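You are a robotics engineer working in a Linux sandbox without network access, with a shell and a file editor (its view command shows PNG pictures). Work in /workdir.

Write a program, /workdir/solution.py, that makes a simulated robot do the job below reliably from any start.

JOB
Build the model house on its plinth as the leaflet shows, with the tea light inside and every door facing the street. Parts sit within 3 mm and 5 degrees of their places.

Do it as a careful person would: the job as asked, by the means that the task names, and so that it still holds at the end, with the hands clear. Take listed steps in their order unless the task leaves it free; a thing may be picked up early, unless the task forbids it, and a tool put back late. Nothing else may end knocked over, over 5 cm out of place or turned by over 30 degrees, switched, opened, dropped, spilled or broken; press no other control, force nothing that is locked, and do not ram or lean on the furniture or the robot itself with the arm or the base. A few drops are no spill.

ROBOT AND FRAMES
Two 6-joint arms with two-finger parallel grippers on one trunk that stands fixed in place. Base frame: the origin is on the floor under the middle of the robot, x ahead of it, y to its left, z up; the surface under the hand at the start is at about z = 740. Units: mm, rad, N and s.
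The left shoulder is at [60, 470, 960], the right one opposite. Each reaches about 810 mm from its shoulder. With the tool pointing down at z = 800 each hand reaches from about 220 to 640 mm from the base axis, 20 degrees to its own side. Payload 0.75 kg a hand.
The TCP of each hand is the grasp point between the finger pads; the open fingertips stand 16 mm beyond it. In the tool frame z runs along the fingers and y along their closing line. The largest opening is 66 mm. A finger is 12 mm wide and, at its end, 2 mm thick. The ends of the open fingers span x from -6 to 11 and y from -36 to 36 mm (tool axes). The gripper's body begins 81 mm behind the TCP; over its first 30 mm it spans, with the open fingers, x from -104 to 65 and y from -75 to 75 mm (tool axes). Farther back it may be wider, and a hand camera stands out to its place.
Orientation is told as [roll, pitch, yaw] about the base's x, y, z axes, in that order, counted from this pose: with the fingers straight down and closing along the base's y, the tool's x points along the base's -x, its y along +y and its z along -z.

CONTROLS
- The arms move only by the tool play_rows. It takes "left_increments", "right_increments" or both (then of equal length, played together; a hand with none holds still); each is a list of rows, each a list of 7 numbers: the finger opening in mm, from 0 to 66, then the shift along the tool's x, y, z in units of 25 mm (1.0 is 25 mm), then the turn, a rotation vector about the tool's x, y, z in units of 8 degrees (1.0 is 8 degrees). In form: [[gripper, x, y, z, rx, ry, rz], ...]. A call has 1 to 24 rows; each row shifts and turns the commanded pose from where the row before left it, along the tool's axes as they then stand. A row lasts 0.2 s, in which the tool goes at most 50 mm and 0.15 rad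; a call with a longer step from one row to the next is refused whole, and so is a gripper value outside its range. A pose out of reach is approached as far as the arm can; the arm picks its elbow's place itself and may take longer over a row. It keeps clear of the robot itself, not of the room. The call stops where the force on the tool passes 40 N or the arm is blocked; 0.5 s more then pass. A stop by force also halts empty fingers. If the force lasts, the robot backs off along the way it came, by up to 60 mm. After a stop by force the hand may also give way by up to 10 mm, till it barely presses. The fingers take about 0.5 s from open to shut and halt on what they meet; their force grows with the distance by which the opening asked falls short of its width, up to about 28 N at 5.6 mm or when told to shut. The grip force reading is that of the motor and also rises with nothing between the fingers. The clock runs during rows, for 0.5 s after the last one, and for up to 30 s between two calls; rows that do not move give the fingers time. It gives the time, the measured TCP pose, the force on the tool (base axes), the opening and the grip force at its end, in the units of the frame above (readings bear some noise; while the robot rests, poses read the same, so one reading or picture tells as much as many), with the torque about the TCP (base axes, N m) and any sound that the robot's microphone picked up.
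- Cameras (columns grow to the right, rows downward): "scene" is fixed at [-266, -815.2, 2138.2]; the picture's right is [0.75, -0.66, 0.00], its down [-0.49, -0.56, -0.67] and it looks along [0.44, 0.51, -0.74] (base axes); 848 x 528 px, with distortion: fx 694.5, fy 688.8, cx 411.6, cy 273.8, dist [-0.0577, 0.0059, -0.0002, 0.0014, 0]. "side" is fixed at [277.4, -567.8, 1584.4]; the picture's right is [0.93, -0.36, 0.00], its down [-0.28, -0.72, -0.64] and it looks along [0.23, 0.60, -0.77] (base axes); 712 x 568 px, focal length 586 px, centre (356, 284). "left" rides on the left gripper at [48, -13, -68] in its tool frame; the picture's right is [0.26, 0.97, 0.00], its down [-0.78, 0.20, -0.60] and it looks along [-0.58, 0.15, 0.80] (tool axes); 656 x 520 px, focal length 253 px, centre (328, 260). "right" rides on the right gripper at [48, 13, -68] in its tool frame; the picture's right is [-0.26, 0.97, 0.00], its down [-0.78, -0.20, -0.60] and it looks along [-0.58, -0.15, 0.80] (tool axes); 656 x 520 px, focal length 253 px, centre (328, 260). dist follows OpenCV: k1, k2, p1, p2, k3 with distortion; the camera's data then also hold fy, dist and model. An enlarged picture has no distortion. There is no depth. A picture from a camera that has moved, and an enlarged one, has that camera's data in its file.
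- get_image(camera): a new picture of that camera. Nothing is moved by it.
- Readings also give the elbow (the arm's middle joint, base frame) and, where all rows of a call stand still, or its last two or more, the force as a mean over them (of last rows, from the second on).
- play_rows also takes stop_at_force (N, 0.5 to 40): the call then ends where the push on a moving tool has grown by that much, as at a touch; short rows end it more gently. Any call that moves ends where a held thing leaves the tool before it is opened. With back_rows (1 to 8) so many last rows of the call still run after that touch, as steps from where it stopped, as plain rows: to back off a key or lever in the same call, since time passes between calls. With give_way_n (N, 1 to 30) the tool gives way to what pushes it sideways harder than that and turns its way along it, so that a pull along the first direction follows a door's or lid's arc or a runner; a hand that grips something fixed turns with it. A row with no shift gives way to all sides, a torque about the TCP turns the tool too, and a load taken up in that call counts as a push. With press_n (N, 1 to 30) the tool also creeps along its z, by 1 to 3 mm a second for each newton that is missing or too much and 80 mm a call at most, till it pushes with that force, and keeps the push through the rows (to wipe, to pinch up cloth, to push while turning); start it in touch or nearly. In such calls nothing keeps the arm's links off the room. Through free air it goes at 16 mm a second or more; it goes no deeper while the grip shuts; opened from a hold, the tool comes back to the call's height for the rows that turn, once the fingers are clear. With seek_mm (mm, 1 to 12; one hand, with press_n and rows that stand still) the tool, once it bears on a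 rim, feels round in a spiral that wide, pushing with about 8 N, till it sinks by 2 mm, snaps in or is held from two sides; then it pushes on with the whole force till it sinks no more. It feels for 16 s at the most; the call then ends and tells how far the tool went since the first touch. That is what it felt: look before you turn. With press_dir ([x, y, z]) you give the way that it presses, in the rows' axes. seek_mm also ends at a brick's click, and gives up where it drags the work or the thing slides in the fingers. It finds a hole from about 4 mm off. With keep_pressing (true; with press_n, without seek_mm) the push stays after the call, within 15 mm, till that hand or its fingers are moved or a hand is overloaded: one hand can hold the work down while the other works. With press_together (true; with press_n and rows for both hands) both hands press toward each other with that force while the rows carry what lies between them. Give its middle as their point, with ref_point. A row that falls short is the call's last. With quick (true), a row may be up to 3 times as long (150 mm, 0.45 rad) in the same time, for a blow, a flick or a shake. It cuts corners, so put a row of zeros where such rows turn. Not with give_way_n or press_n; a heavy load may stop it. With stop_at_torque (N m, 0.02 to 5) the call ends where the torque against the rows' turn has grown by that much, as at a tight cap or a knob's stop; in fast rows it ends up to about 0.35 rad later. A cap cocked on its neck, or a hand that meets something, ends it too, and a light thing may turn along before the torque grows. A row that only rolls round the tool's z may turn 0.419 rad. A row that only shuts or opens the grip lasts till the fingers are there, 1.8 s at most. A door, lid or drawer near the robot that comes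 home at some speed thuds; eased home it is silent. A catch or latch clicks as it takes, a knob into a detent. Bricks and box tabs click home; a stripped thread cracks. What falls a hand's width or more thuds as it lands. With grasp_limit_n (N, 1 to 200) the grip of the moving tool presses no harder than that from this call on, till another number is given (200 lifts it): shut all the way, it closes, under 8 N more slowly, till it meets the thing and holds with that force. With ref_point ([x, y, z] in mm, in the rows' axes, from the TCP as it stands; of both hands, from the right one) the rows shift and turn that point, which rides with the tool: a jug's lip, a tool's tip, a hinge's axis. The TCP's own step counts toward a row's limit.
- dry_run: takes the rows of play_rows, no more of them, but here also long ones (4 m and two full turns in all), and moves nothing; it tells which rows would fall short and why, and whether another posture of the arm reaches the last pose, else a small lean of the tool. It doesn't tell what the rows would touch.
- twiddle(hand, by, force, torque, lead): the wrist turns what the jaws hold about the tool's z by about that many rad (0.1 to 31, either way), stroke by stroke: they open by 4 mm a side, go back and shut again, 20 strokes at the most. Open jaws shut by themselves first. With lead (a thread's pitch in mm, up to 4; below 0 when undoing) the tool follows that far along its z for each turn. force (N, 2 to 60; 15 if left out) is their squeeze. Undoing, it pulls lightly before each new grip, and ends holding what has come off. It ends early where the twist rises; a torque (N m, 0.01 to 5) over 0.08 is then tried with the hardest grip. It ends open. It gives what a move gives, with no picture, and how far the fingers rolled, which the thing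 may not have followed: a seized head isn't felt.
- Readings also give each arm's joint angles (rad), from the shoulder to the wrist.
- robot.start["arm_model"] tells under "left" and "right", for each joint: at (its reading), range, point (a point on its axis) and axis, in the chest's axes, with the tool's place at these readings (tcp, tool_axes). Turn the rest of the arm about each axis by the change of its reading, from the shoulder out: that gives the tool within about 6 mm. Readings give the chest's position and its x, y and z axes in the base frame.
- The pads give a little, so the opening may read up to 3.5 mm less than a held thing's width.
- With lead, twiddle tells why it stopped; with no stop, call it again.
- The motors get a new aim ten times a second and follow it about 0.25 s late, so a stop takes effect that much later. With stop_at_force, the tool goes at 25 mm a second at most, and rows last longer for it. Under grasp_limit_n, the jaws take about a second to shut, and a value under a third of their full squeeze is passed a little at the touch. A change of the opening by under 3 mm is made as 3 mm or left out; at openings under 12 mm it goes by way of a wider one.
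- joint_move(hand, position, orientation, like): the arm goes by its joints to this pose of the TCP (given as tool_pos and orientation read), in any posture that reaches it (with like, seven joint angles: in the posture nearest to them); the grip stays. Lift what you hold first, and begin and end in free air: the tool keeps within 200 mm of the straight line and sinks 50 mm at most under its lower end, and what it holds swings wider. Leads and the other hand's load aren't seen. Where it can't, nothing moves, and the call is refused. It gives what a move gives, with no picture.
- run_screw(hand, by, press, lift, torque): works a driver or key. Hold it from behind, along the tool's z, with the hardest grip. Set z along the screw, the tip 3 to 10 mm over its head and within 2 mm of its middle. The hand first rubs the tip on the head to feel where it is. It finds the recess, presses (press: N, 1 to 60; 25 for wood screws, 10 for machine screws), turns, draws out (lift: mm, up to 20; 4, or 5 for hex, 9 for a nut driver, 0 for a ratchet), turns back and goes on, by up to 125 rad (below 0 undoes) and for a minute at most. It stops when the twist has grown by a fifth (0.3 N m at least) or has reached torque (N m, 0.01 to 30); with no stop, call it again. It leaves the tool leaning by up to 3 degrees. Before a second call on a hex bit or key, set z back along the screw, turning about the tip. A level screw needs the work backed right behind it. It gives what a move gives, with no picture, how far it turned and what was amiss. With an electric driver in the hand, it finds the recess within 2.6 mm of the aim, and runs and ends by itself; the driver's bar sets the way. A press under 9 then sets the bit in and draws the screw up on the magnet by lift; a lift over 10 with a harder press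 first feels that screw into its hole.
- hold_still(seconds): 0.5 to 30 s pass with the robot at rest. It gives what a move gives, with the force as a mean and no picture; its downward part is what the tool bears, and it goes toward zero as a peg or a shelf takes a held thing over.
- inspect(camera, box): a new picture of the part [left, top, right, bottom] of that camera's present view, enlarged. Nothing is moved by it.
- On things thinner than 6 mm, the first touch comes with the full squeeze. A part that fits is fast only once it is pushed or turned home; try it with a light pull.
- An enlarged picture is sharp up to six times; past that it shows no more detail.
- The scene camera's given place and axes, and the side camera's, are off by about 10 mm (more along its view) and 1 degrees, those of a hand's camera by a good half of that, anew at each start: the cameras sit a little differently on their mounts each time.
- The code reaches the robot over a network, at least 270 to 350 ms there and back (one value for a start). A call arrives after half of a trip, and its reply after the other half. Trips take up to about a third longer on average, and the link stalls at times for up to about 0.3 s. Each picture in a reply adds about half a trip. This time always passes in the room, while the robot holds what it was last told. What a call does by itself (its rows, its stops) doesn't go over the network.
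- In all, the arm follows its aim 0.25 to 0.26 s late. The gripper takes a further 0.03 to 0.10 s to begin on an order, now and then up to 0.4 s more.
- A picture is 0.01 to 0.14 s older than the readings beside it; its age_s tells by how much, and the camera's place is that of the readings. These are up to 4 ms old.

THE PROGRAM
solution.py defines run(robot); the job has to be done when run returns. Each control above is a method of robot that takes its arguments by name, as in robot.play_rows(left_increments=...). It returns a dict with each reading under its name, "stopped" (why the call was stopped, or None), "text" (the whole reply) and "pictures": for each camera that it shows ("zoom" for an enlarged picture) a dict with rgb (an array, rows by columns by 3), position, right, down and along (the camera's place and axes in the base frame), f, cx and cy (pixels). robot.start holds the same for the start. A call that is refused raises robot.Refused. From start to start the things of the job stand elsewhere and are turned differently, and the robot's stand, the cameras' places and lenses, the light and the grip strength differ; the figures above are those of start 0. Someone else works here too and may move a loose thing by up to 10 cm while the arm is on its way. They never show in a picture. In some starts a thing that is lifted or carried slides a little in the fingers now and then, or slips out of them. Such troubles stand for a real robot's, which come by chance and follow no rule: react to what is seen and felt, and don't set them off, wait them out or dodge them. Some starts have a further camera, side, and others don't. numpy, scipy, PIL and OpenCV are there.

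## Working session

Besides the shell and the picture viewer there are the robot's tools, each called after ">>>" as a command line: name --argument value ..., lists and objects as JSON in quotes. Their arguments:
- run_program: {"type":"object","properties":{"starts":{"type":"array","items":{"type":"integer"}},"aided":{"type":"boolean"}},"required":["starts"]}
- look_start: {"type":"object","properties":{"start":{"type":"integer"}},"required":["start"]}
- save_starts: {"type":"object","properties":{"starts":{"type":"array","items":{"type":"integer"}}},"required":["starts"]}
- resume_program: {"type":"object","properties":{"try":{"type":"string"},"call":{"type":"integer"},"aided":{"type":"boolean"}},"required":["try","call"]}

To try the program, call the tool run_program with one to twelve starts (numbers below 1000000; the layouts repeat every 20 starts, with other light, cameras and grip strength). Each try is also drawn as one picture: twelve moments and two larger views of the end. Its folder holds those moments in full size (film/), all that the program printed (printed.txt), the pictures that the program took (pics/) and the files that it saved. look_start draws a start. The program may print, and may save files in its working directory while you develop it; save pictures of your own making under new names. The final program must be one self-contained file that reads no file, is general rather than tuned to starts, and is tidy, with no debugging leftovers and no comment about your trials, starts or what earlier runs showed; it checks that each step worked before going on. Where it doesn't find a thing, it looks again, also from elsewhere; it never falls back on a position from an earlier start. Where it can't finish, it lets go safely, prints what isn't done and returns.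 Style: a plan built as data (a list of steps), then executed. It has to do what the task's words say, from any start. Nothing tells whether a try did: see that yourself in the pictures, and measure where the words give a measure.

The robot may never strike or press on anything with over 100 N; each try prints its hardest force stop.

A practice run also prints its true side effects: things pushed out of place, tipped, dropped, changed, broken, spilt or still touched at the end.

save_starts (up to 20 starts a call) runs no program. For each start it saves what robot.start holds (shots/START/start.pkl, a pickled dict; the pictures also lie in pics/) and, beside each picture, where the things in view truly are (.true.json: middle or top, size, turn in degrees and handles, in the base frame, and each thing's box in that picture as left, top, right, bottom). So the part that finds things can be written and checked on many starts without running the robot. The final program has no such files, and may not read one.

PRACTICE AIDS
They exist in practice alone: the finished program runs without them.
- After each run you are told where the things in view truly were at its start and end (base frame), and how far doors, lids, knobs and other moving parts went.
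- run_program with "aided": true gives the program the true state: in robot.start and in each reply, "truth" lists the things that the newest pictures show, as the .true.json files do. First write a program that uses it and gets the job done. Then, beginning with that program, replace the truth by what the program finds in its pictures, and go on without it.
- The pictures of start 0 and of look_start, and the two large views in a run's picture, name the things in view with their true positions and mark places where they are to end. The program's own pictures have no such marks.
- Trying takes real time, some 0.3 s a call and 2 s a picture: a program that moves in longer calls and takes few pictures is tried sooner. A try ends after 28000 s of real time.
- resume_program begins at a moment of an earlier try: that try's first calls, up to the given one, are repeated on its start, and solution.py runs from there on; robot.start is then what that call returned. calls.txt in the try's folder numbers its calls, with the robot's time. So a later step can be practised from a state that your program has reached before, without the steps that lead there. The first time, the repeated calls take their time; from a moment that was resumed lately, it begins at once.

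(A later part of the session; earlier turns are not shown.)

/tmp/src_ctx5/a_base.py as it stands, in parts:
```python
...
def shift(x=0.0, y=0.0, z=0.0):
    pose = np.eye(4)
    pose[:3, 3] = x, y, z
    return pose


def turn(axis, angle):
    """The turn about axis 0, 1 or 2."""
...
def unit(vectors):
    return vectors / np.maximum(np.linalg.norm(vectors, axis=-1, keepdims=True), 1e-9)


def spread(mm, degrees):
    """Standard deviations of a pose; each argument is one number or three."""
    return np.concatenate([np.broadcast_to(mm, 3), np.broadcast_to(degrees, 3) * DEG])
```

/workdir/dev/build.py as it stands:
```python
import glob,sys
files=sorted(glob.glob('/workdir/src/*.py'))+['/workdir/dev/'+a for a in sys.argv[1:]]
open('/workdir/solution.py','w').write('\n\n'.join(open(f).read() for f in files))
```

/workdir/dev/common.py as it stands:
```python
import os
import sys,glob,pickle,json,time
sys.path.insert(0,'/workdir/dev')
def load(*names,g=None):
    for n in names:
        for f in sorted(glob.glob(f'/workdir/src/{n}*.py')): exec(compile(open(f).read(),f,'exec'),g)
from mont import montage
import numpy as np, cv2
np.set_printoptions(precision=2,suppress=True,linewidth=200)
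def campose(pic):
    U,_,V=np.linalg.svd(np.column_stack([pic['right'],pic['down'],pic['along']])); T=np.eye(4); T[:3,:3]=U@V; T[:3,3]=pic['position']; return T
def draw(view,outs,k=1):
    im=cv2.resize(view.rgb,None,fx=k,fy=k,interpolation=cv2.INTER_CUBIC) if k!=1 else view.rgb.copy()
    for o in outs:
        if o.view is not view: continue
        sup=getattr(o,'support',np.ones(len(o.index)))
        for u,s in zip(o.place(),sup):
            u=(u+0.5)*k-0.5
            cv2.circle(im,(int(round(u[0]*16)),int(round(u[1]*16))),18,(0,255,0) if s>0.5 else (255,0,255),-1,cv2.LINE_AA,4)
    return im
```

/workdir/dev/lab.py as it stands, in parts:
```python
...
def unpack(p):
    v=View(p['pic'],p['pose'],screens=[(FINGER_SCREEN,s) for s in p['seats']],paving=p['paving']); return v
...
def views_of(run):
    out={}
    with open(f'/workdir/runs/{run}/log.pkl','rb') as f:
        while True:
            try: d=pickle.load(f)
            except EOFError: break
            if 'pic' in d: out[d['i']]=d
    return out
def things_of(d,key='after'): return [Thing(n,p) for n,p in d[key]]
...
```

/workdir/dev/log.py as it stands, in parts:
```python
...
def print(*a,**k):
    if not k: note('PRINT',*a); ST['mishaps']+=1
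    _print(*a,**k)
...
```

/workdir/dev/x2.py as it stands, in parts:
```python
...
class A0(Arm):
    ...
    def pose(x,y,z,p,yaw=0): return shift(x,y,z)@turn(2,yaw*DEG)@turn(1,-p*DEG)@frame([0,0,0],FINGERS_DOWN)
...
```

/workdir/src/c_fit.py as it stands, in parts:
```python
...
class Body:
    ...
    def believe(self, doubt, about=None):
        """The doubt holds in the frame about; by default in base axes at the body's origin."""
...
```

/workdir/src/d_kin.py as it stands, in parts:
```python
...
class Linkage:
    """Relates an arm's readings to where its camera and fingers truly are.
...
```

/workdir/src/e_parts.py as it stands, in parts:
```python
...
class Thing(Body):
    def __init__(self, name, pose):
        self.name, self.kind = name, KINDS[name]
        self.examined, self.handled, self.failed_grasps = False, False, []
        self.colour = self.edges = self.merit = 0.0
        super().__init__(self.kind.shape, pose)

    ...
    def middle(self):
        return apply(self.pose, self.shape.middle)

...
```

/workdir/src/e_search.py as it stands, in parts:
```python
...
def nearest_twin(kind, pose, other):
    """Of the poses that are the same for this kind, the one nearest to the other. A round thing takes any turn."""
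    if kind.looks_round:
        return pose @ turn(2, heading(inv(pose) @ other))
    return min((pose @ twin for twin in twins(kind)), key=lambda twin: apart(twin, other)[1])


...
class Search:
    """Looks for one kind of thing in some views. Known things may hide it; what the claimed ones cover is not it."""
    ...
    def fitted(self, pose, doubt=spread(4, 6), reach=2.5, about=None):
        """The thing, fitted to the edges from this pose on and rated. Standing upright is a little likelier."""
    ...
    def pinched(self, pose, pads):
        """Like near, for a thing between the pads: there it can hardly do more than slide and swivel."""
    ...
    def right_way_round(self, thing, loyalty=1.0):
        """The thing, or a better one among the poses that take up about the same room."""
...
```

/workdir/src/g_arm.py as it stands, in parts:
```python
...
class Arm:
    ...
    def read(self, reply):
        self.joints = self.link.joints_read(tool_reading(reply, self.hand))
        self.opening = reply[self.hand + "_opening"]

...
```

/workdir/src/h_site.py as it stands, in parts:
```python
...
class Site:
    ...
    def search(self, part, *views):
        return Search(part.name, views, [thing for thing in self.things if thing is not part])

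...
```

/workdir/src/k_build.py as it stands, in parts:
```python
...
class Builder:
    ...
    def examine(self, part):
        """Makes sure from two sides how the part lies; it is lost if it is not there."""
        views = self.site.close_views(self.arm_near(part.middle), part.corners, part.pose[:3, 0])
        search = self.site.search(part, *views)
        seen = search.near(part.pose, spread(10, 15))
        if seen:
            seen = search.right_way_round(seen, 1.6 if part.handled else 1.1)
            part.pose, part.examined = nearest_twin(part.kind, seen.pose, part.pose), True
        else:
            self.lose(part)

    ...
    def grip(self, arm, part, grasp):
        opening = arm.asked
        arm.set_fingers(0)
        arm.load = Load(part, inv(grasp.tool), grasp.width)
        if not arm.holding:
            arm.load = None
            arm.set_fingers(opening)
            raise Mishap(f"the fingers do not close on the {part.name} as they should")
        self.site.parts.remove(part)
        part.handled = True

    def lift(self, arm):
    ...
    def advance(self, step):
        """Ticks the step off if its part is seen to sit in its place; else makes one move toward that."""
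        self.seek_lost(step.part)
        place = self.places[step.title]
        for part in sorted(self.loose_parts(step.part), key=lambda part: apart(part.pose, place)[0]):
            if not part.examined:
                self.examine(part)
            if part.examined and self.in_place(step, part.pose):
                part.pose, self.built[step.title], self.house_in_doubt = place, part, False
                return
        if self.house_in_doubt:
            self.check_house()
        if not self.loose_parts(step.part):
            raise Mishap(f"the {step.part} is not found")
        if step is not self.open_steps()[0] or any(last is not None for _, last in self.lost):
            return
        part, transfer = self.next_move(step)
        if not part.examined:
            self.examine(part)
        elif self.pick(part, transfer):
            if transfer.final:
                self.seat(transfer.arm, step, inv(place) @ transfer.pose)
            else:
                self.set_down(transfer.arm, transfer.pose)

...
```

View /tmp/m.png

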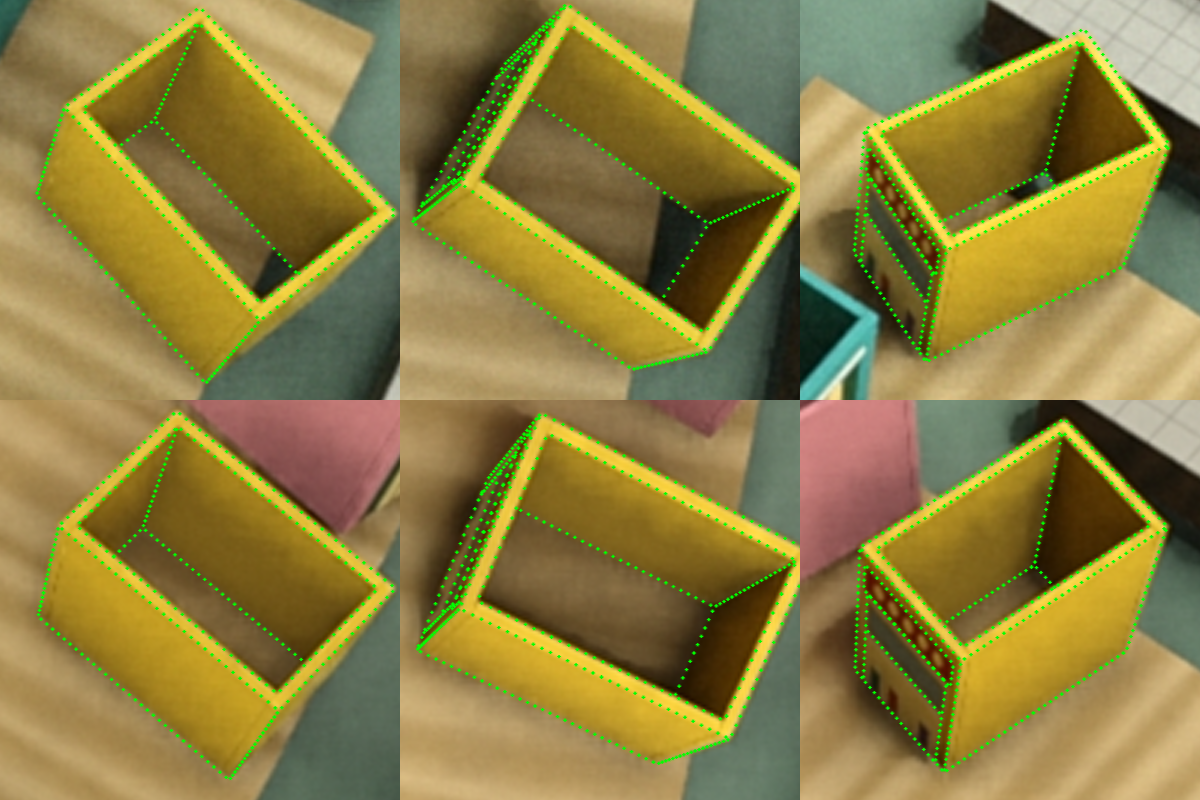

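```bash
cd /workdir && cat > dev/d8.py <<'EOF'
from lab import *
import re
out=[]
for run in sys.argv[1:]:
    V=views_of(run); seen=set()
    for l in open(f'runs/{run}/notes.txt'):
        m=re.search(r'view(\d+) (shop storey|teal storey|pink storey|hut) [\d.]+/',l)
        if not m: continue
        i,name=int(m[1]),m[2]
        if i not in V or V[i]['held'] or V[i]['pic']['f']<280 or V[i-1]['pic']['f']<280 or V[i-1]['held']: continue
        T=things_of(V[i]); t=[t for t in T if t.name==name]
        if not t: continue
        t=t[0]; key=(name,tuple((t.middle/10).round()))
        if key in seen: continue
        seen.add(key); out.append((run,i,name,[V[i-1],V[i]]))
pickle.dump(out,open('/tmp/exam.pkl','wb')); print(len(out))
EOF
python3 dev/d8.py 012_start0 012_start10 012_start3 011_start1 011_start2 009_start0 009_start10
cat > dev/d9.py <<'EOF'
from lab import *
for run,i,name,D in pickle.load(open('/tmp/exam.pkl','rb')):
    views=[unpack(d).believe(spread(0.6,0.1)) for d in D]; T=things_of(D[1]); t=[t for t in T if t.name==name][0]
    S=Search(name,views,[x for x in T if x is not t]); m=shift(*t.shape.middle)
    R=[S.fitted(t.pose@m@q@inv(m)) for q in (np.eye(4),turn(2,np.pi),turn(0,np.pi),turn(1,np.pi))]
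    front=[round(float(-unit(v.pose[:3,3]-t.middle)@t.pose[:3,0]),2) for v in views]
    print(run[2:3],run[9:],i,name[:4],int(t.middle[2]),front,' | '.join(f'{r.merit:.0f} {r.colour:.2f} {r.edges:.2f}' for r in R))
EOF
python3 dev/d9.py
```

```text
Traceback (most recent call last):
  File "/workdir/dev/d8.py", line 6, in <module>
    for l in open(f'runs/{run}/notes.txt'):
             ~~~~^^^^^^^^^^^^^^^^^^^^^^^^^
FileNotFoundError: [Errno 2] No such file or directory: 'runs/011_start1/notes.txt'
Traceback (most recent call last):
  File "/workdir/dev/d9.py", line 2, in <module>
    for run,i,name,D in pickle.load(open('/tmp/exam.pkl','rb')):
                                    ~~~~^^^^^^^^^^^^^^^^^^^^^^
FileNotFoundError: [Errno 2] No such file or directory: '/tmp/exam.pkl'
```

```bash
cd /workdir && python3 dev/d8.py 012_start0 012_start10 012_start3 009_start0 009_start10 && python3 dev/d9.py
```

```text
30
2 0 32 shop 770 [0.25, 0.76] 35281 0.69 0.85 | 28050 0.54 0.83 | 22890 0.49 0.77 | 24111 0.52 0.83
2 0 44 shop 789 [0.27, 0.75] 35507 0.76 0.84 | 28194 0.58 0.82 | 23360 0.56 0.76 | 25122 0.58 0.82
2 0 57 teal 770 [0.38, 0.77] 40579 0.87 0.85 | 29121 0.62 0.82 | 30867 0.69 0.79 | 25095 0.58 0.82
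2 0 69 teal 840 [0.26, 0.75] 39887 0.89 0.84 | 33250 0.71 0.81 | 31648 0.73 0.80 | 29784 0.70 0.82
2 0 270 pink 771 [0.26, 0.75] 42038 0.91 0.85 | 31739 0.67 0.83 | 33653 0.76 0.81 | 27572 0.63 0.83
2 0 282 pink 891 [0.25, 0.75] 39600 0.91 0.85 | 30630 0.67 0.82 | 31292 0.74 0.81 | 26461 0.63 0.83
2 10 33 shop 770 [-0.23, -0.49] 46991 0.87 0.85 | 34919 0.61 0.79 | 43207 0.86 0.84 | 30795 0.60 0.79
2 10 93 shop 789 [0.27, 0.76] 34675 0.74 0.83 | 27816 0.57 0.82 | 23047 0.55 0.75 | 24535 0.57 0.81
2 10 106 teal 770 [0.38, 0.77] 41755 0.89 0.86 | 30507 0.64 0.83 | 31079 0.69 0.80 | 26813 0.61 0.83
2 10 120 teal 840 [0.27, 0.75] 39113 0.87 0.82 | 33611 0.73 0.79 | 32137 0.75 0.78 | 30049 0.71 0.79
2 10 212 pink 771 [-0.37, -0.76] 44012 0.98 0.85 | 31610 0.69 0.68 | 38040 0.90 0.81 | 27816 0.64 0.69
2 10 224 pink 891 [0.27, 0.76] 38170 0.90 0.83 | 30059 0.66 0.81 | 30126 0.73 0.80 | 25980 0.64 0.82
2 10 248 hut 769 [0.23, 0.65] 31162 0.92 0.82 | 25412 0.76 0.81 | -19045 -0.63 0.59 | -19595 -0.65 0.58
2 10 260 hut 940 [0.26, 0.75] 22718 0.92 0.81 | 19493 0.78 0.80 | -8779 -0.38 0.60 | -12581 -0.52 0.60
2 3 27 shop 770 [0.25, 0.76] 36052 0.73 0.85 | 27532 0.54 0.84 | 23366 0.52 0.77 | 24094 0.53 0.83
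2 3 41 shop 764 [-0.12, -0.77] 39347 0.90 0.85 | 25923 0.57 0.75 | 38553 0.86 0.84 | 27210 0.59 0.79
2 3 51 shop 764 [0.25, 0.76] 35950 0.75 0.84 | 30414 0.66 0.81 | 28288 0.60 0.72 | 31447 0.68 0.81
2 3 63 shop 789 [0.26, 0.76] 33779 0.74 0.85 | 26776 0.57 0.81 | 22901 0.55 0.78 | 23014 0.55 0.80
2 3 76 teal 770 [0.25, 0.73] 45659 0.85 0.83 | 35082 0.65 0.81 | 36823 0.72 0.80 | 30221 0.61 0.81
2 3 88 teal 840 [0.26, 0.75] 39417 0.91 0.85 | 33400 0.74 0.82 | 31318 0.75 0.82 | 29238 0.71 0.83
2 3 124 pink 770 [-0.24, -0.73] 55850 0.95 0.85 | 42176 0.71 0.74 | 48374 0.89 0.83 | 37461 0.67 0.74
2 3 136 pink 891 [0.25, 0.76] 38271 0.92 0.85 | 29528 0.66 0.83 | 30432 0.75 0.82 | 25170 0.62 0.83
2 3 170 teal 779 [0.83, 0.65] 49032 0.91 0.83 | 29972 0.59 0.78 | 35142 0.67 0.76 | 30098 0.58 0.78
2 3 335 hut 768 [-0.24, -0.5] 13019 0.84 0.83 | 8557 0.59 0.73 | -3064 -0.28 0.70 | -5266 -0.43 0.65
9 0 24 shop 768 [0.16, -0.25] 18585 0.68 0.79 | 18072 0.70 0.77 | 22622 0.77 0.80 | 20789 0.72 0.82
9 0 40 teal 771 [0.28, 0.01] 13802 0.86 0.80 | 12952 0.81 0.80 | 12626 0.84 0.79 | 12113 0.83 0.79
9 10 23 shop 770 [0.6, -0.1] 50827 0.98 0.85 | 50478 0.96 0.85 | 47771 0.98 0.85 | 46485 0.95 0.85
9 10 31 teal 771 [0.39, -0.04] 13292 0.83 0.80 | 11986 0.74 0.80 | 11896 0.78 0.80 | 11214 0.75 0.80
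9 10 52 pink 771 [-0.82, -0.49] 39268 0.97 0.84 | 15133 0.39 0.62 | 33464 0.87 0.81 | 21634 0.57 0.69
9 10 70 hut 768 [-0.65, 0.27] 25435 0.97 0.82 | 23104 0.87 0.81 | -21386 -0.82 0.66 | -22523 -0.87 0.66
```

```bash
cd /workdir && python3 - <<'EOF'
def sub(f,a,b,n=1):
    s=open(f).read(); assert s.count(a)>=1,(f,a); open(f,'w').write(s.replace(a,b) if n==0 else s.replace(a,b,n))
f='src/k_build.py'
sub(f,"            seen = search.right_way_round(seen, 1.6 if part.handled else 1.1)\n","            seen = seen if part.confirmed else search.right_way_round(seen, 1.05)\n")
sub(f,"        part.handled = True\n","        part.confirmed = False\n")
sub(f,"                part.pose, self.built[step.title], self.house_in_doubt = place, part, False\n","                part.pose, part.confirmed = place, True\n                self.built[step.title], self.house_in_doubt = part, False\n")
sub('src/e_parts.py','self.examined, self.handled,','self.examined, self.confirmed,')
EOF
cat > dev/h1.py <<'EOF'
from lab import *
# in-hand fits on logged views
import re
for a in sys.argv[1:]:
    run,idx=a.split(':'); V=views_of(run)
    ids=[i for i in V if V[i]['held']] if idx=='all' else map(int,idx.split(','))
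    link=Linkage(pickle.load(open('shots/0/start.pkl','rb')),'right')
    for i in ids:
        d=V[i]; v=unpack(d); T=things_of(d,'before'); part=T[-1]; old=things_of(d)[-1]
        tool=v.pose@(d['seats'][0]+d['seats'][1]@np.diag([1.,-1,1,1]))/2; pads=tool@shift(*PAD); t0=time.time()
        r=Search(part.name,[v],T[:-1]).pinched(part.pose,pads)
        f=lambda p:gap(inv(pads)@nearest_twin(part.kind,p,part.pose)@inv(part.pose)@pads,np.eye(4))/[1,1,1,DEG,DEG,DEG]
        if not r: print(run[-2:],i,part.name,'NONE'); continue
        if idx!='all' or np.abs(f(r.pose)-f(old.pose)).max()>2 or r.edges<0.72: print(run[-2:],i,part.name,f'{r.colour:.2f}/{r.edges:.2f}',f(r.pose).round(1),'old',f(old.pose).round(1),f'{time.time()-t0:.1f}s')
EOF
python3 dev/h1.py 012_start10:136,266,267; python3 dev/h1.py 012_start3:all | head -40
```

```text
10 136 trough 0.40/0.78 [-1.8 -0.8  0.7  0.3  0.8  0. ] old [  0.8  -0.9  -2.8 -13.3   1.6  -9.2] 0.0s
10 266 tank 0.34/0.83 [ 0.4  1.5 -0.4  0.3  0.1  0.1] old [ 3.7  2.3 -5.5 -5.9 21.7 -2.9] 0.0s
10 267 tank 0.64/0.68 [  2.    1.3 -10.    9.3  10.5   1.9] old [  2.3   2.6 -11.5   6.9   7.2   3.3] 0.5s
t3 101 trough 0.54/0.80 [ 0.   0.7  1.6  0.2 -0.8 -0.3] old [ 1.3  2.4 -0.2  0.9 -3.2  0.1] 0.1s
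t3 106 trough 0.58/0.78 [-2.2  0.2  2.1  0.1 -5.4  0.2] old [-0.3  0.5  1.   2.8  0.9  1.3] 0.1s
t3 107 trough 0.74/0.81 [-2.1  0.4  2.6 -1.   0.9 -0.1] old [-0.3  0.8  0.4 -3.   0.7 -1.4] 0.1s
t3 140 trough 0.82/0.81 [ 0.1 -0.4  3.7 -0.1  3.4  0.1] old [ 0.7 -0.7  0.9  1.5  1.2  0.7] 0.1s
t3 141 trough 0.66/0.80 [-0.2  0.1  0.7 -0.3 -3.9 -0.1] old [ 0.4 -0.3 -2.1  1.9 -4.1  0.9] 0.0s
t3 142 trough 0.73/0.79 [-0.9  0.7  5.  -1.3  7.6  0.1] old [-0.3  0.9  2.2 -1.5  4.8 -0.2] 0.4s
t3 168 teal storey 0.62/0.73 [ 4.5 -0.2  2.1  0.2 -5.2 -0.3] old [-0.  0. -0. -0. -0.  0.] 0.4s
```

```bash
cd /workdir && python3 dev/build.py log.py && cat dev/t2.py | head -30; python3 dev/p1.py 0 2>&1 | tail -3
```

```text
from common import *
exec(open('solution.py').read())
class R:
    start=pickle.load(open('shots/0/start.pkl','rb')); n=0
    def __init__(s): s.T={h:tool_reading(s.start,h) for h in('left','right')}
    def play_rows(s,**k):
        for key,rows in k.items():
            h=key.split('_')[0]
            for r in rows:
                assert np.linalg.norm(r[1:4])*25<=50 and np.linalg.norm(r[4:])*8*DEG<=.15,r
                s.T[h]=s.T[h]@nudged(np.eye(4),np.r_[np.array(r[1:4])*25,np.array(r[4:])*8*DEG]); s.n+=1
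        return {h+'_tool_pos':s.T[h][:3,3],h+'_orientation':Rotation.from_matrix(s.T[h][:3,:3]@FINGERS_DOWN).as_euler('xyz'),h+'_opening':66,'stopped':None,'text':''}
    def get_image(s,camera): return s.start
    def inspect(s,camera,box): print(box); return {'pictures':{'zoom':s.start['pictures'][camera]}}
import os; os.chdir('/tmp'); r=R(); t=time.time(); run(r); print(r.n,time.time()-t)
0 44s tea 18 L30:40^ | shop26 L50:30v R50:50^ | floo23 R54:40^ | teal24 L50:20^ R50:50^ | trou22 L46:60v | floo29 R54:20^ R54:50v | pink24 L50:60v | trou23 L46:0v R46:50v | roof26 R54:50v~-8 | hut27 R47:0v R47:60v | tank20 R47:60v | lamp12 R11:40v
```

>>> run_program --starts '[0,3,7,8,10,11,13,15]' --aided true

```text
start 0: the program ran to its end; ended at 1713 s after 722 calls; force stops 0; side effects: none; picture: runs/013_start0/film.png
truly, at the start (base frame, mm): tea light middle [468.0, 336.0, 766.0], turned 155.0 degrees; shop storey middle [574.0, 116.0, 771.0], turned -90.0 degrees; teal storey middle [603.0, 218.0, 771.0], turned -90.0 degrees; pink storey middle [654.0, 324.0, 771.0], turned -67.0 degrees; flower trough middle [494.0, 228.0, 763.0], turned -146.0 degrees; flower trough middle [530.0, 332.0, 763.0], turned -127.0 degrees; balcony floor middle [601.0, -172.0, 760.0], turned -90.0 degrees; balcony floor middle [601.0, -262.0, 760.0], turned -90.0 degrees; roof terrace middle [513.0, -350.0, 758.0], turned -90.0 degrees; stair hut middle [467.0, -161.0, 770.0], turned 15.0 degrees; water tank middle [488.0, -262.0, 769.0], turned -90.0 degrees; street lamp middle [623.0, -347.0, 811.0], turned -90.0 degrees; storey board middle [558.0, 218.0, 744.0], turned -90.0 degrees; street plinth middle [548.0, -22.0, 757.0], turned -90.0 degrees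; balcony board middle [558.0, -262.0, 752.0], turned -90.0 degrees; orange t-shirt middle [559.0, 506.0, 772.0], its own corners (two of the hem, then the upper outer ends) [[563.0, 427.0, 741.0], [555.0, 499.0, 741.0], [657.0, 555.0, 741.0], [482.0, 451.0, 741.0]], the middle of its top edge [581.0, 590.0, 745.0], 20% lying open
truly, at the end (base frame, mm): tea light middle [570.0, -22.0, 784.0], turned 53.0 degrees; shop storey middle [570.0, -22.0, 789.0], turned -90.0 degrees; teal storey middle [571.0, -22.0, 840.0], turned -91.0 degrees; pink storey middle [572.0, -22.0, 891.0], turned -90.0 degrees; flower trough middle [520.0, -23.0, 832.0], turned -90.0 degrees; flower trough middle [520.0, -21.0, 883.0], turned 89.0 degrees; balcony floor middle [559.0, -22.0, 868.0], turned -91.0 degrees; balcony floor middle [559.0, -22.0, 817.0], turned -90.0 degrees; roof terrace middle [571.0, -22.0, 917.0], turned -90.0 degrees; stair hut middle [592.0, -22.0, 940.0], turned -90.0 degrees; water tank middle [551.0, -22.0, 940.0], turned -90.0 degrees; street lamp middle [498.0, -70.0, 812.0], turned 0.0 degrees; balcony board middle [558.0, -261.0, 752.0], turned -90.0 degrees; orange t-shirt middle [559.0, 506.0, 772.0], its own corners (two of the hem, then the upper outer ends) [[563.0, 427.0, 741.0], [555.0, 499.0, 741.0], [657.0, 555.0, 741.0], [482.0, 451.0, 741.0]], the middle of its top edge [581.0, 590.0, 745.0], 20% lying open; checked napkin middle [573.0, -484.0, 765.0], its own corners [[550.0, -581.0, 762.0], [614.0, -478.0, 740.0], [523.0, -389.0, 740.0], [470.0, -527.0, 741.0]], 24% lying open; storey board middle [558.0, 218.0, 744.0], turned -90.0 degrees
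The house is built.

start 3: the program ran to its end; ended at 2301 s after 973 calls; force stops 0; side effects: house lamp is still touched; picture: runs/013_start3/film.png
truly, at the start (base frame, mm): tea light middle [496.0, 73.0, 762.0], turned 115.0 degrees; shop storey middle [595.0, 131.0, 771.0], turned -88.0 degrees; teal storey middle [627.0, 224.0, 771.0], turned -111.0 degrees; pink storey middle [463.0, 302.0, 771.0], turned 109.0 degrees; flower trough middle [500.0, 180.0, 763.0], turned -168.0 degrees; flower trough middle [479.0, 230.0, 763.0], turned -25.0 degrees; balcony floor middle [567.0, -173.0, 760.0], turned -71.0 degrees; balcony floor middle [601.0, -262.0, 760.0], turned -90.0 degrees; roof terrace middle [513.0, -350.0, 758.0], turned -90.0 degrees; stair hut middle [458.0, -195.0, 770.0], turned 94.0 degrees; water tank middle [474.0, -268.0, 769.0], turned -157.0 degrees; street lamp middle [623.0, -347.0, 811.0], turned -90.0 degrees; storey board middle [547.0, 217.0, 744.0], turned -88.0 degrees; street plinth middle [548.0, -22.0, 757.0], turned -90.0 degrees
truly, at the end (base frame, mm): tea light middle [571.0, -22.0, 784.0], turned 165.0 degrees; shop storey middle [570.0, -22.0, 789.0], turned -90.0 degrees; teal storey middle [571.0, -22.0, 840.0], turned -90.0 degrees; pink storey middle [571.0, -21.0, 891.0], turned -90.0 degrees; flower trough middle [519.0, -22.0, 832.0], turned 91.0 degrees; flower trough middle [519.0, -21.0, 883.0], turned -90.0 degrees; balcony floor middle [559.0, -21.0, 868.0], turned -90.0 degrees; balcony floor middle [558.0, -22.0, 817.0], turned -90.0 degrees; roof terrace middle [571.0, -21.0, 917.0], turned 90.0 degrees; stair hut middle [591.0, -21.0, 940.0], turned -90.0 degrees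; water tank middle [551.0, -21.0, 940.0], turned -90.0 degrees; street lamp middle [499.0, -68.0, 827.0], turned 55.0 degrees; street plinth middle [548.0, -22.0, 757.0], turned -90.0 degrees; balcony board middle [559.0, -262.0, 752.0], turned -90.0 degrees; storey board middle [547.0, 217.0, 744.0], turned -88.0 degrees; model house leaflet middle [827.0, -40.0, 873.0], turned -90.0 degrees
Mishap: the resting place is not free.
Mishap: the street lamp does not go in.
Mishap: the lamp is not found.
Mishap: the street lamp does not go in.
Mishap: the street lamp does not go in.
CRASH RuntimeError('cutoff')

start 7: the program ran to its end; ended at 1525 s after 564 calls; force stops 0; side effects: none; picture: runs/013_start7/film.png
truly, at the start (base frame, mm): tea light middle [442.0, 330.0, 762.0], turned -147.0 degrees; shop storey middle [618.0, 192.0, 771.0], turned 166.0 degrees; teal storey middle [637.0, 280.0, 771.0], turned -90.0 degrees; pink storey middle [534.0, 326.0, 771.0], turned -150.0 degrees; flower trough middle [498.0, 218.0, 763.0], turned -90.0 degrees; flower trough middle [459.0, 109.0, 763.0], turned -71.0 degrees; balcony floor middle [609.0, -169.0, 759.0], turned -96.0 degrees; balcony floor middle [599.0, -259.0, 759.0], turned -96.0 degrees; roof terrace middle [503.0, -337.0, 757.0], turned -96.0 degrees; stair hut middle [447.0, -144.0, 766.0], turned -79.0 degrees; water tank middle [499.0, -254.0, 769.0], turned -22.0 degrees; street lamp middle [612.0, -346.0, 810.0], turned -96.0 degrees; street plinth middle [548.0, -22.0, 757.0], turned -90.0 degrees; storey board middle [558.0, 218.0, 744.0], turned -90.0 degrees; balcony board middle [557.0, -254.0, 752.0], turned -96.0 degrees; orange t-shirt middle [559.0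, 506.0, 772.0], its own corners (two of the hem, then the upper outer ends) [[563.0, 427.0, 741.0], [555.0, 499.0, 741.0], [657.0, 555.0, 741.0], [482.0, 451.0, 741.0]], the middle of its top edge [581.0, 590.0, 745.0], 20% lying open
truly, at the end (base frame, mm): tea light middle [570.0, -22.0, 784.0], turned 2.0 degrees; shop storey middle [570.0, -22.0, 789.0], turned -90.0 degrees; teal storey middle [570.0, -21.0, 840.0], turned -90.0 degrees; pink storey middle [570.0, -21.0, 891.0], turned -90.0 degrees; flower trough middle [519.0, -21.0, 883.0], turned -90.0 degrees; flower trough middle [519.0, -22.0, 832.0], turned -90.0 degrees; balcony floor middle [558.0, -21.0, 817.0], turned -90.0 degrees; balcony floor middle [558.0, -21.0, 868.0], turned -90.0 degrees; roof terrace middle [570.0, -21.0, 917.0], turned -90.0 degrees; stair hut middle [590.0, -22.0, 940.0], turned -90.0 degrees; water tank middle [549.0, -22.0, 940.0], turned -90.0 degrees; street lamp middle [498.0, -70.0, 813.0], turned -3.0 degrees; balcony board middle [557.0, -254.0, 752.0], turned -96.0 degrees; storey board middle [558.0, 218.0, 744.0], turned -90.0 degrees; orange t-shirt middle [559.0, 506.0, 772.0], its own corners (two of the hem, then the upper outer ends) [[563.0, 427.0, 741.0], [555.0, 499.0, 741.0], [657.0, 555.0, 741.0], [482.0, 451.0, 741.0]], the middle of its top edge [581.0, 590.0, 745.0], 20% lying open; checked napkin middle [572.0, -486.0, 765.0], its own corners [[547.0, -581.0, 759.0], [614.0, -477.0, 740.0], [524.0, -388.0, 740.0], [469.0, -525.0, 742.0]], 24% lying open
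The house is built.

start 8: the program ran to its end; ended at 1517 s after 578 calls; force stops 0; side effects: none; picture: runs/013_start8/film.png
truly, at the start (base frame, mm): tea light middle [468.0, 192.0, 766.0], turned -139.0 degrees; shop storey middle [577.0, 115.0, 771.0], turned -7.0 degrees; teal storey middle [629.0, 224.0, 771.0], turned -97.0 degrees; pink storey middle [586.0, 304.0, 771.0], turned -83.0 degrees; flower trough middle [523.0, 221.0, 763.0], turned -56.0 degrees; flower trough middle [456.0, 262.0, 763.0], turned 80.0 degrees; balcony floor middle [613.0, -165.0, 759.0], turned -95.0 degrees; balcony floor middle [605.0, -254.0, 759.0], turned -95.0 degrees; roof terrace middle [509.0, -334.0, 757.0], turned -95.0 degrees; stair hut middle [473.0, -131.0, 769.0], turned 176.0 degrees; water tank middle [486.0, -213.0, 769.0], turned 21.0 degrees; street lamp middle [619.0, -341.0, 810.0], turned -95.0 degrees; storey board middle [552.0, 211.0, 744.0], turned -83.0 degrees; street plinth middle [548.0, -22.0, 757.0], turned -90.0 degrees
truly, at the end (base frame, mm): tea light middle [570.0, -23.0, 784.0], turned 124.0 degrees; shop storey middle [570.0, -22.0, 789.0], turned -90.0 degrees; teal storey middle [569.0, -22.0, 840.0], turned -89.0 degrees; pink storey middle [569.0, -22.0, 891.0], turned -89.0 degrees; flower trough middle [518.0, -23.0, 883.0], turned -89.0 degrees; flower trough middle [517.0, -22.0, 832.0], turned -90.0 degrees; balcony floor middle [558.0, -22.0, 868.0], turned -89.0 degrees; balcony floor middle [557.0, -23.0, 817.0], turned -90.0 degrees; roof terrace middle [569.0, -22.0, 917.0], turned -89.0 degrees; stair hut middle [589.0, -21.0, 940.0], turned -89.0 degrees; water tank middle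 [549.0, -22.0, 940.0], turned -90.0 degrees; street lamp middle [498.0, -70.0, 813.0], turned -90.0 degrees; orange t-shirt middle [559.0, 506.0, 772.0], its own corners (two of the hem, then the upper outer ends) [[563.0, 427.0, 741.0], [555.0, 499.0, 741.0], [657.0, 555.0, 741.0], [482.0, 451.0, 741.0]], the middle of its top edge [581.0, 590.0, 745.0], 20% lying open; storey board middle [552.0, 211.0, 744.0], turned -83.0 degrees; balcony board middle [562.0, -250.0, 752.0], turned -95.0 degrees; checked napkin middle [572.0, -486.0, 765.0], its own corners [[546.0, -581.0, 759.0], [614.0, -477.0, 740.0], [524.0, -388.0, 740.0], [469.0, -525.0, 742.0]], 24% lying open
The house is built.

start 10: the program ran to its end; ended at 1688 s after 661 calls; force stops 0; side effects: none; picture: runs/013_start10/film.png
truly, at the start (base frame, mm): tea light middle [497.0, 106.0, 766.0], turned -129.0 degrees; shop storey middle [594.0, 146.0, 771.0], turned -23.0 degrees; teal storey middle [591.0, 242.0, 771.0], turned -80.0 degrees; pink storey middle [599.0, 353.0, 771.0], turned 138.0 degrees; flower trough middle [465.0, 229.0, 763.0], turned -112.0 degrees; flower trough middle [459.0, 349.0, 763.0], turned 81.0 degrees; balcony floor middle [571.0, -153.0, 760.0], turned 59.0 degrees; balcony floor middle [601.0, -262.0, 760.0], turned -90.0 degrees; roof terrace middle [513.0, -350.0, 758.0], turned -90.0 degrees; stair hut middle [461.0, -195.0, 770.0], turned 18.0 degrees; water tank middle [488.0, -262.0, 769.0], turned -90.0 degrees; street lamp middle [623.0, -347.0, 811.0], turned -90.0 degrees; street plinth middle [548.0, -22.0, 757.0], turned -90.0 degrees; storey board middle [547.0, 235.0, 744.0], turned -80.0 degrees; balcony board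 middle [558.0, -262.0, 752.0], turned -90.0 degrees
truly, at the end (base frame, mm): tea light middle [571.0, -23.0, 784.0], turned -178.0 degrees; shop storey middle [570.0, -22.0, 789.0], turned -90.0 degrees; teal storey middle [569.0, -22.0, 840.0], turned -90.0 degrees; pink storey middle [569.0, -22.0, 891.0], turned -90.0 degrees; flower trough middle [518.0, -23.0, 832.0], turned 90.0 degrees; flower trough middle [518.0, -22.0, 883.0], turned -90.0 degrees; balcony floor middle [557.0, -22.0, 868.0], turned -90.0 degrees; balcony floor middle [557.0, -22.0, 817.0], turned -90.0 degrees; roof terrace middle [570.0, -21.0, 917.0], turned -89.0 degrees; stair hut middle [590.0, -21.0, 940.0], turned -90.0 degrees; water tank middle [549.0, -22.0, 940.0], turned -90.0 degrees; street lamp middle [498.0, -70.0, 813.0], turned 0.0 degrees; balcony board middle [558.0, -261.0, 752.0], turned -90.0 degrees; checked napkin middle [573.0, -484.0, 764.0], its own corners [[554.0, -579.0, 753.0], [615.0, -478.0, 740.0], [525.0, -387.0, 740.0], [471.0, -527.0, 741.0]], 24% lying open; storey board middle [547.0, 235.0, 744.0], turned -80.0 degrees; orange t-shirt middle [559.0, 506.0, 772.0], its own corners (two of the hem, then the upper outer ends) [[563.0, 427.0, 741.0], [555.0, 499.0, 741.0], [657.0, 555.0, 741.0], [482.0, 451.0, 741.0]], the middle of its top edge [581.0, 590.0, 745.0], 20% lying open
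The house is built.

start 11: the program ran to its end; ended at 1892 s after 784 calls; force stops 0; side effects: none; picture: runs/013_start11/film.png
truly, at the start (base frame, mm): tea light middle [439.0, 293.0, 762.0], turned 151.0 degrees; shop storey middle [471.0, 195.0, 771.0], turned 100.0 degrees; teal storey middle [642.0, 206.0, 771.0], turned -84.0 degrees; pink storey middle [671.0, 293.0, 770.0], turned 0.0 degrees; flower trough middle [599.0, 356.0, 762.0], turned -140.0 degrees; flower trough middle [519.0, 310.0, 763.0], turned 169.0 degrees; balcony floor middle [609.0, -166.0, 759.0], turned 67.0 degrees; balcony floor middle [595.0, -250.0, 759.0], turned -92.0 degrees; roof terrace middle [504.0, -335.0, 757.0], turned -92.0 degrees; stair hut middle [438.0, -143.0, 767.0], turned 49.0 degrees; water tank middle [466.0, -215.0, 769.0], turned 59.0 degrees; street lamp middle [614.0, -336.0, 810.0], turned -92.0 degrees; street plinth middle [548.0, -22.0, 757.0], turned -90.0 degrees; balcony board middle [552.0, -248.0, 752.0], turned -92.0 degrees; storey board middle [558.0, 218.0, 744.0], turned -90.0 degrees
truly, at the end (base frame, mm): shop storey middle [570.0, -22.0, 789.0], turned -90.0 degrees; teal storey middle [569.0, -21.0, 840.0], turned -90.0 degrees; pink storey middle [569.0, -20.0, 891.0], turned -90.0 degrees; flower trough middle [518.0, -20.0, 883.0], turned 90.0 degrees; flower trough middle [518.0, -22.0, 832.0], turned 91.0 degrees; balcony floor middle [557.0, -21.0, 868.0], turned -90.0 degrees; balcony floor middle [557.0, -21.0, 817.0], turned -90.0 degrees; roof terrace middle [569.0, -20.0, 917.0], turned -90.0 degrees; stair hut middle [590.0, -20.0, 940.0], turned -91.0 degrees; water tank middle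 [549.0, -20.0, 940.0], turned 90.0 degrees; street lamp middle [498.0, -70.0, 813.0], turned -90.0 degrees; balcony board middle [552.0, -248.0, 752.0], turned -92.0 degrees; checked napkin middle [572.0, -486.0, 765.0], its own corners [[547.0, -581.0, 759.0], [614.0, -477.0, 740.0], [524.0, -388.0, 740.0], [469.0, -525.0, 742.0]], 24% lying open; storey board middle [558.0, 218.0, 744.0], turned -90.0 degrees; orange t-shirt middle [559.0, 506.0, 772.0], its own corners (two of the hem, then the upper outer ends) [[563.0, 427.0, 741.0], [555.0, 499.0, 741.0], [657.0, 555.0, 741.0], [482.0, 451.0, 741.0]], the middle of its top edge [581.0, 590.0, 745.0], 20% lying open
Mishap: the trough is not made out in the hand.
Mishap: the roof is not made out in the hand.
The house is built.

start 13: the program ran to its end; ended at 1702 s after 659 calls; force stops 0; side effects: none; picture: runs/013_start13/film.png
truly, at the start (base frame, mm): tea light middle [459.0, 103.0, 766.0], turned 23.0 degrees; shop storey middle [586.0, 136.0, 771.0], turned -92.0 degrees; teal storey middle [589.0, 224.0, 771.0], turned -92.0 degrees; pink storey middle [622.0, 303.0, 771.0], turned -101.0 degrees; flower trough middle [535.0, 323.0, 763.0], turned -179.0 degrees; flower trough middle [458.0, 345.0, 763.0], turned -12.0 degrees; balcony floor middle [610.0, -136.0, 759.0], turned 85.0 degrees; balcony floor middle [582.0, -247.0, 759.0], turned 176.0 degrees; roof terrace middle [521.0, -344.0, 757.0], turned -93.0 degrees; stair hut middle [515.0, -140.0, 769.0], turned 72.0 degrees; water tank middle [504.0, -244.0, 769.0], turned -177.0 degrees; street lamp middle [631.0, -347.0, 810.0], turned -93.0 degrees; storey board middle [544.0, 226.0, 744.0], turned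 -92.0 degrees; street plinth middle [548.0, -22.0, 757.0], turned -90.0 degrees; balcony board middle [571.0, -258.0, 752.0], turned -93.0 degrees; orange t-shirt middle [559.0, 506.0, 772.0], its own corners (two of the hem, then the upper outer ends) [[563.0, 427.0, 741.0], [555.0, 499.0, 741.0], [657.0, 555.0, 741.0], [482.0, 451.0, 741.0]], the middle of its top edge [581.0, 590.0, 745.0], 20% lying open
truly, at the end (base frame, mm): tea light middle [570.0, -21.0, 784.0], turned 11.0 degrees; shop storey middle [570.0, -22.0, 789.0], turned -90.0 degrees; teal storey middle [570.0, -22.0, 840.0], turned -90.0 degrees; pink storey middle [569.0, -23.0, 891.0], turned -90.0 degrees; flower trough middle [518.0, -23.0, 883.0], turned 90.0 degrees; flower trough middle [519.0, -21.0, 832.0], turned -90.0 degrees; balcony floor middle [557.0, -22.0, 868.0], turned -90.0 degrees; balcony floor middle [558.0, -22.0, 817.0], turned -90.0 degrees; roof terrace middle [569.0, -23.0, 917.0], turned -91.0 degrees; stair hut middle [589.0, -23.0, 940.0], turned -91.0 degrees; water tank middle [549.0, -22.0, 940.0], turned 89.0 degrees; street lamp middle [498.0, -70.0, 813.0], turned 1.0 degrees; balcony board middle [571.0, -258.0, 752.0], turned -93.0 degrees; storey board middle [544.0, 226.0, 744.0], turned -92.0 degrees; orange t-shirt middle [559.0, 506.0, 772.0], its own corners (two of the hem, then the upper outer ends) [[563.0, 427.0, 741.0], [555.0, 499.0, 741.0], [657.0, 555.0, 741.0], [482.0, 451.0, 741.0]], the middle of its top edge [581.0, 590.0, 745.0], 20% lying open; checked napkin middle [572.0, -486.0, 765.0], its own corners [[547.0, -581.0, 759.0], [614.0, -476.0, 740.0], [522.0, -389.0, 740.0], [469.0, -525.0, 742.0]], 24% lying open
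The house is built.

start 15: the program ran to its end; ended at 1002 s after 373 calls; force stops 1, the hardest at 40 N; side effects: none; picture: runs/013_start15/film.png
truly, at the start (base frame, mm): tea light middle [502.0, 77.0, 763.0], turned 2.0 degrees; shop storey middle [629.0, 101.0, 771.0], turned -121.0 degrees; teal storey middle [626.0, 198.0, 771.0], turned 85.0 degrees; pink storey middle [605.0, 345.0, 771.0], turned -177.0 degrees; flower trough middle [516.0, 215.0, 763.0], turned -53.0 degrees; flower trough middle [495.0, 280.0, 763.0], turned -60.0 degrees; balcony floor middle [602.0, -163.0, 759.0], turned -87.0 degrees; balcony floor middle [607.0, -253.0, 759.0], turned -87.0 degrees; roof terrace middle [541.0, -335.0, 757.0], turned -83.0 degrees; stair hut middle [467.0, -145.0, 769.0], turned 63.0 degrees; water tank middle [494.0, -259.0, 769.0], turned -87.0 degrees; street lamp middle [633.0, -337.0, 810.0], turned -87.0 degrees; storey board middle [558.0, 218.0, 744.0], turned -90.0 degrees; street plinth middle [548.0, -22.0, 757.0], turned -90.0 degrees; orange t-shirt middle [559.0, 506.0, 772.0], its own corners (two of the hem, then the upper outer ends) [[563.0, 427.0, 741.0], [555.0, 499.0, 741.0], [657.0, 555.0, 741.0], [482.0, 451.0, 741.0]], the middle of its top edge [581.0, 590.0, 745.0], 20% lying open
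truly, at the end (base frame, mm): tea light middle [570.0, -22.0, 784.0], turned 46.0 degrees; shop storey middle [570.0, -22.0, 789.0], turned -90.0 degrees; teal storey middle [570.0, -22.0, 840.0], turned -90.0 degrees; pink storey middle [605.0, 345.0, 771.0], turned -177.0 degrees; flower trough middle [520.0, -22.0, 832.0], turned -90.0 degrees; flower trough middle [495.0, 280.0, 763.0], turned -60.0 degrees; balcony floor middle [559.0, -22.0, 817.0], turned -90.0 degrees; balcony floor middle [558.0, -22.0, 868.0], turned -90.0 degrees; roof terrace middle [541.0, -335.0, 757.0], turned -83.0 degrees; stair hut middle [467.0, -145.0, 769.0], turned 63.0 degrees; water tank middle [494.0, -259.0, 769.0], turned -87.0 degrees; street lamp middle [633.0, -337.0, 810.0], turned -87.0 degrees; orange t-shirt middle [559.0, 506.0, 772.0], its own corners (two of the hem, then the upper outer ends) [[563.0, 427.0, 741.0], [555.0, 499.0, 741.0], [657.0, 555.0, 741.0], [482.0, 451.0, 741.0]], the middle of its top edge [581.0, 590.0, 745.0], 20% lying open; storey board middle [558.0, 218.0, 744.0], turned -90.0 degrees; balcony board middle [564.0, -255.0, 752.0], turned -87.0 degrees; checked napkin middle [572.0, -486.0, 765.0], its own corners [[546.0, -581.0, 759.0], [614.0, -477.0, 740.0], [523.0, -389.0, 740.0], [469.0, -525.0, 742.0]], 24% lying open
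Mishap: stopped in row 6 (right hand): the held thing left the tool; the commanded pose is now the measured one.
Mishap: stopped in row 9 (left hand): the arm was blocked; the commanded pose is now the measured one.
Mishap: the left arm falls short.
Mishap: the left arm falls short.
Mishap: stopped in row 10 (left hand): the arm was blocked; the commanded pose is now the measured one.
Mishap: stopped in row 10 (left hand): the force on the tool passed its limit at 40 N (the readings are from after the stop); the commanded pose is now the measured one.
Mishap: stopped in row 10 (left hand): the arm was blocked; the commanded pose is now the measured one.
Mishap: stopped in row 10 (left hand): the arm was blocked; the commanded pose is now the measured one.
Mishap: stopped in row 10 (left hand): the arm was blocked; the commanded pose is now the measured one.
Mishap: stopped in row 10 (left hand): the arm was blocked; the commanded pose is now the measured one.
Mishap: stopped in row 10 (left hand): the arm was blocked; the commanded pose is now the measured one.
Mishap: stopped in row 10 (left hand): the arm was blocked; the commanded pose is now the measured one.
Mishap: stopped in row 10 (left hand): the arm was blocked (forearm on something outside); the commanded pose is now the measured one.
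Mishap: the left arm falls short.
Mishap: the left arm falls short.
CRASH RuntimeError('cutoff')
```

```bash
cd /workdir && cp -r src /tmp/src_run013 && grep -v "   slide" runs/013_start15/notes.txt | tail -42 | cut -c1-420
```

```text
[371 997s] STOP stopped in row 10 (left hand): the arm was blocked (forearm on something outside); the commanded pose is now the measured one {'left': ([-0.248, 0.845, 0.0, 1.077, 0.967, 1.52, 0.857], [16.8, 4.8, -2.3])} eant on something, up to 23 N chest position: [-0.1, -0.1, 960.1] chest axes: [[1.0, 0.0001, 0.0], [-0.0001, 1.0, 0.0], [0.0, 0.0, 1.0]] stops so far: 10, the hardest at 40 N stopped in row 10 (left 
[371 997s] PRINT Mishap: stopped in row 10 (left hand): the arm was blocked (forearm on something outside); the commanded pose is now the measured one.
[372 999s] PRINT Mishap: the left arm falls short.
[373 1002s] PRINT Mishap: the left arm falls short.
[373 1002s] Traceback (most recent call last):
  File "solution.py", line 2087, in run
    try: _run(Spy(robot))
         ~~~~^^^^^^^^^^^^
  File "solution.py", line 2014, in run
    builder.build()
    ~~~~~~~~~~~~~^^
  File "solution.py", line 2004, in build
    patience[step.title] -= 1 if self.attempt(self.advance, step) else 2
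                                 ~~~~~~~~~~~~^^^^^^^^^^^^^^^^^^^^
  File "solution.py", line 1992, in attempt
    action()
    ~~~~~~^^
  File "solution.py", line 1942, in advance
    self.examine(part)
    ~~~~~~~~~~~~^^^^^^
  File "solution.py", line 1709, in examine
    views = self.site.close_views(self.arm_near(part.middle), part.corners, part.pose[:3, 0])
  File "solution.py", line 1389, in close_views
    return [self.look(arm, middle, (azimuth + angle, dip, distance, 180), points, 22).believe(spread(0.6, 0.1))
            ~~~~~~~~~^^^^^^^^^^^^^^^^^^^^^^^^^^^^^^^^^^^^^^^^^^^^^^^^^^^^^^^^^^^^^^^^
  File "solution.py", line 1339, in look
    arm.travel(arm.viewpoint(target, sight, self.obstacles()), self.obstacles())
    ~~~~~~~~~~^^^^^^^^^^^^^^^^^^^^^^^^^^^^^^^^^^^^^^^^^^^^^^^^^^^^^^^^^^^^^^^^^^
  File "solution.py", line 1234, in travel
    self.glide(self.route(goal, things), BRISK)
    ~~~~~~~~~~^^^^^^^^^^^^^^^^^^^^^^^^^^^^^^^^^
  File "solution.py", line 1147, in glide
    if self.send(paced(corners, pace)) and not touching:
       ~~~~~~~~~^^^^^^^^^^^^^^^^^^^^^^
  File "solution.py", line 1122, in send
    reply = self.robot.play_rows(**{self.hand + "_increments": rows})
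  File "solution.py", line 2035, in call
    if ST['clock']>LIMIT or ST['mishaps']>14: raise RuntimeError('cutoff')
                                              ^^^^^^^^^^^^^^^^^^^^^^^^^^^^
RuntimeError: cutoff

[373 1002s] cpu 194.19781503299998
```

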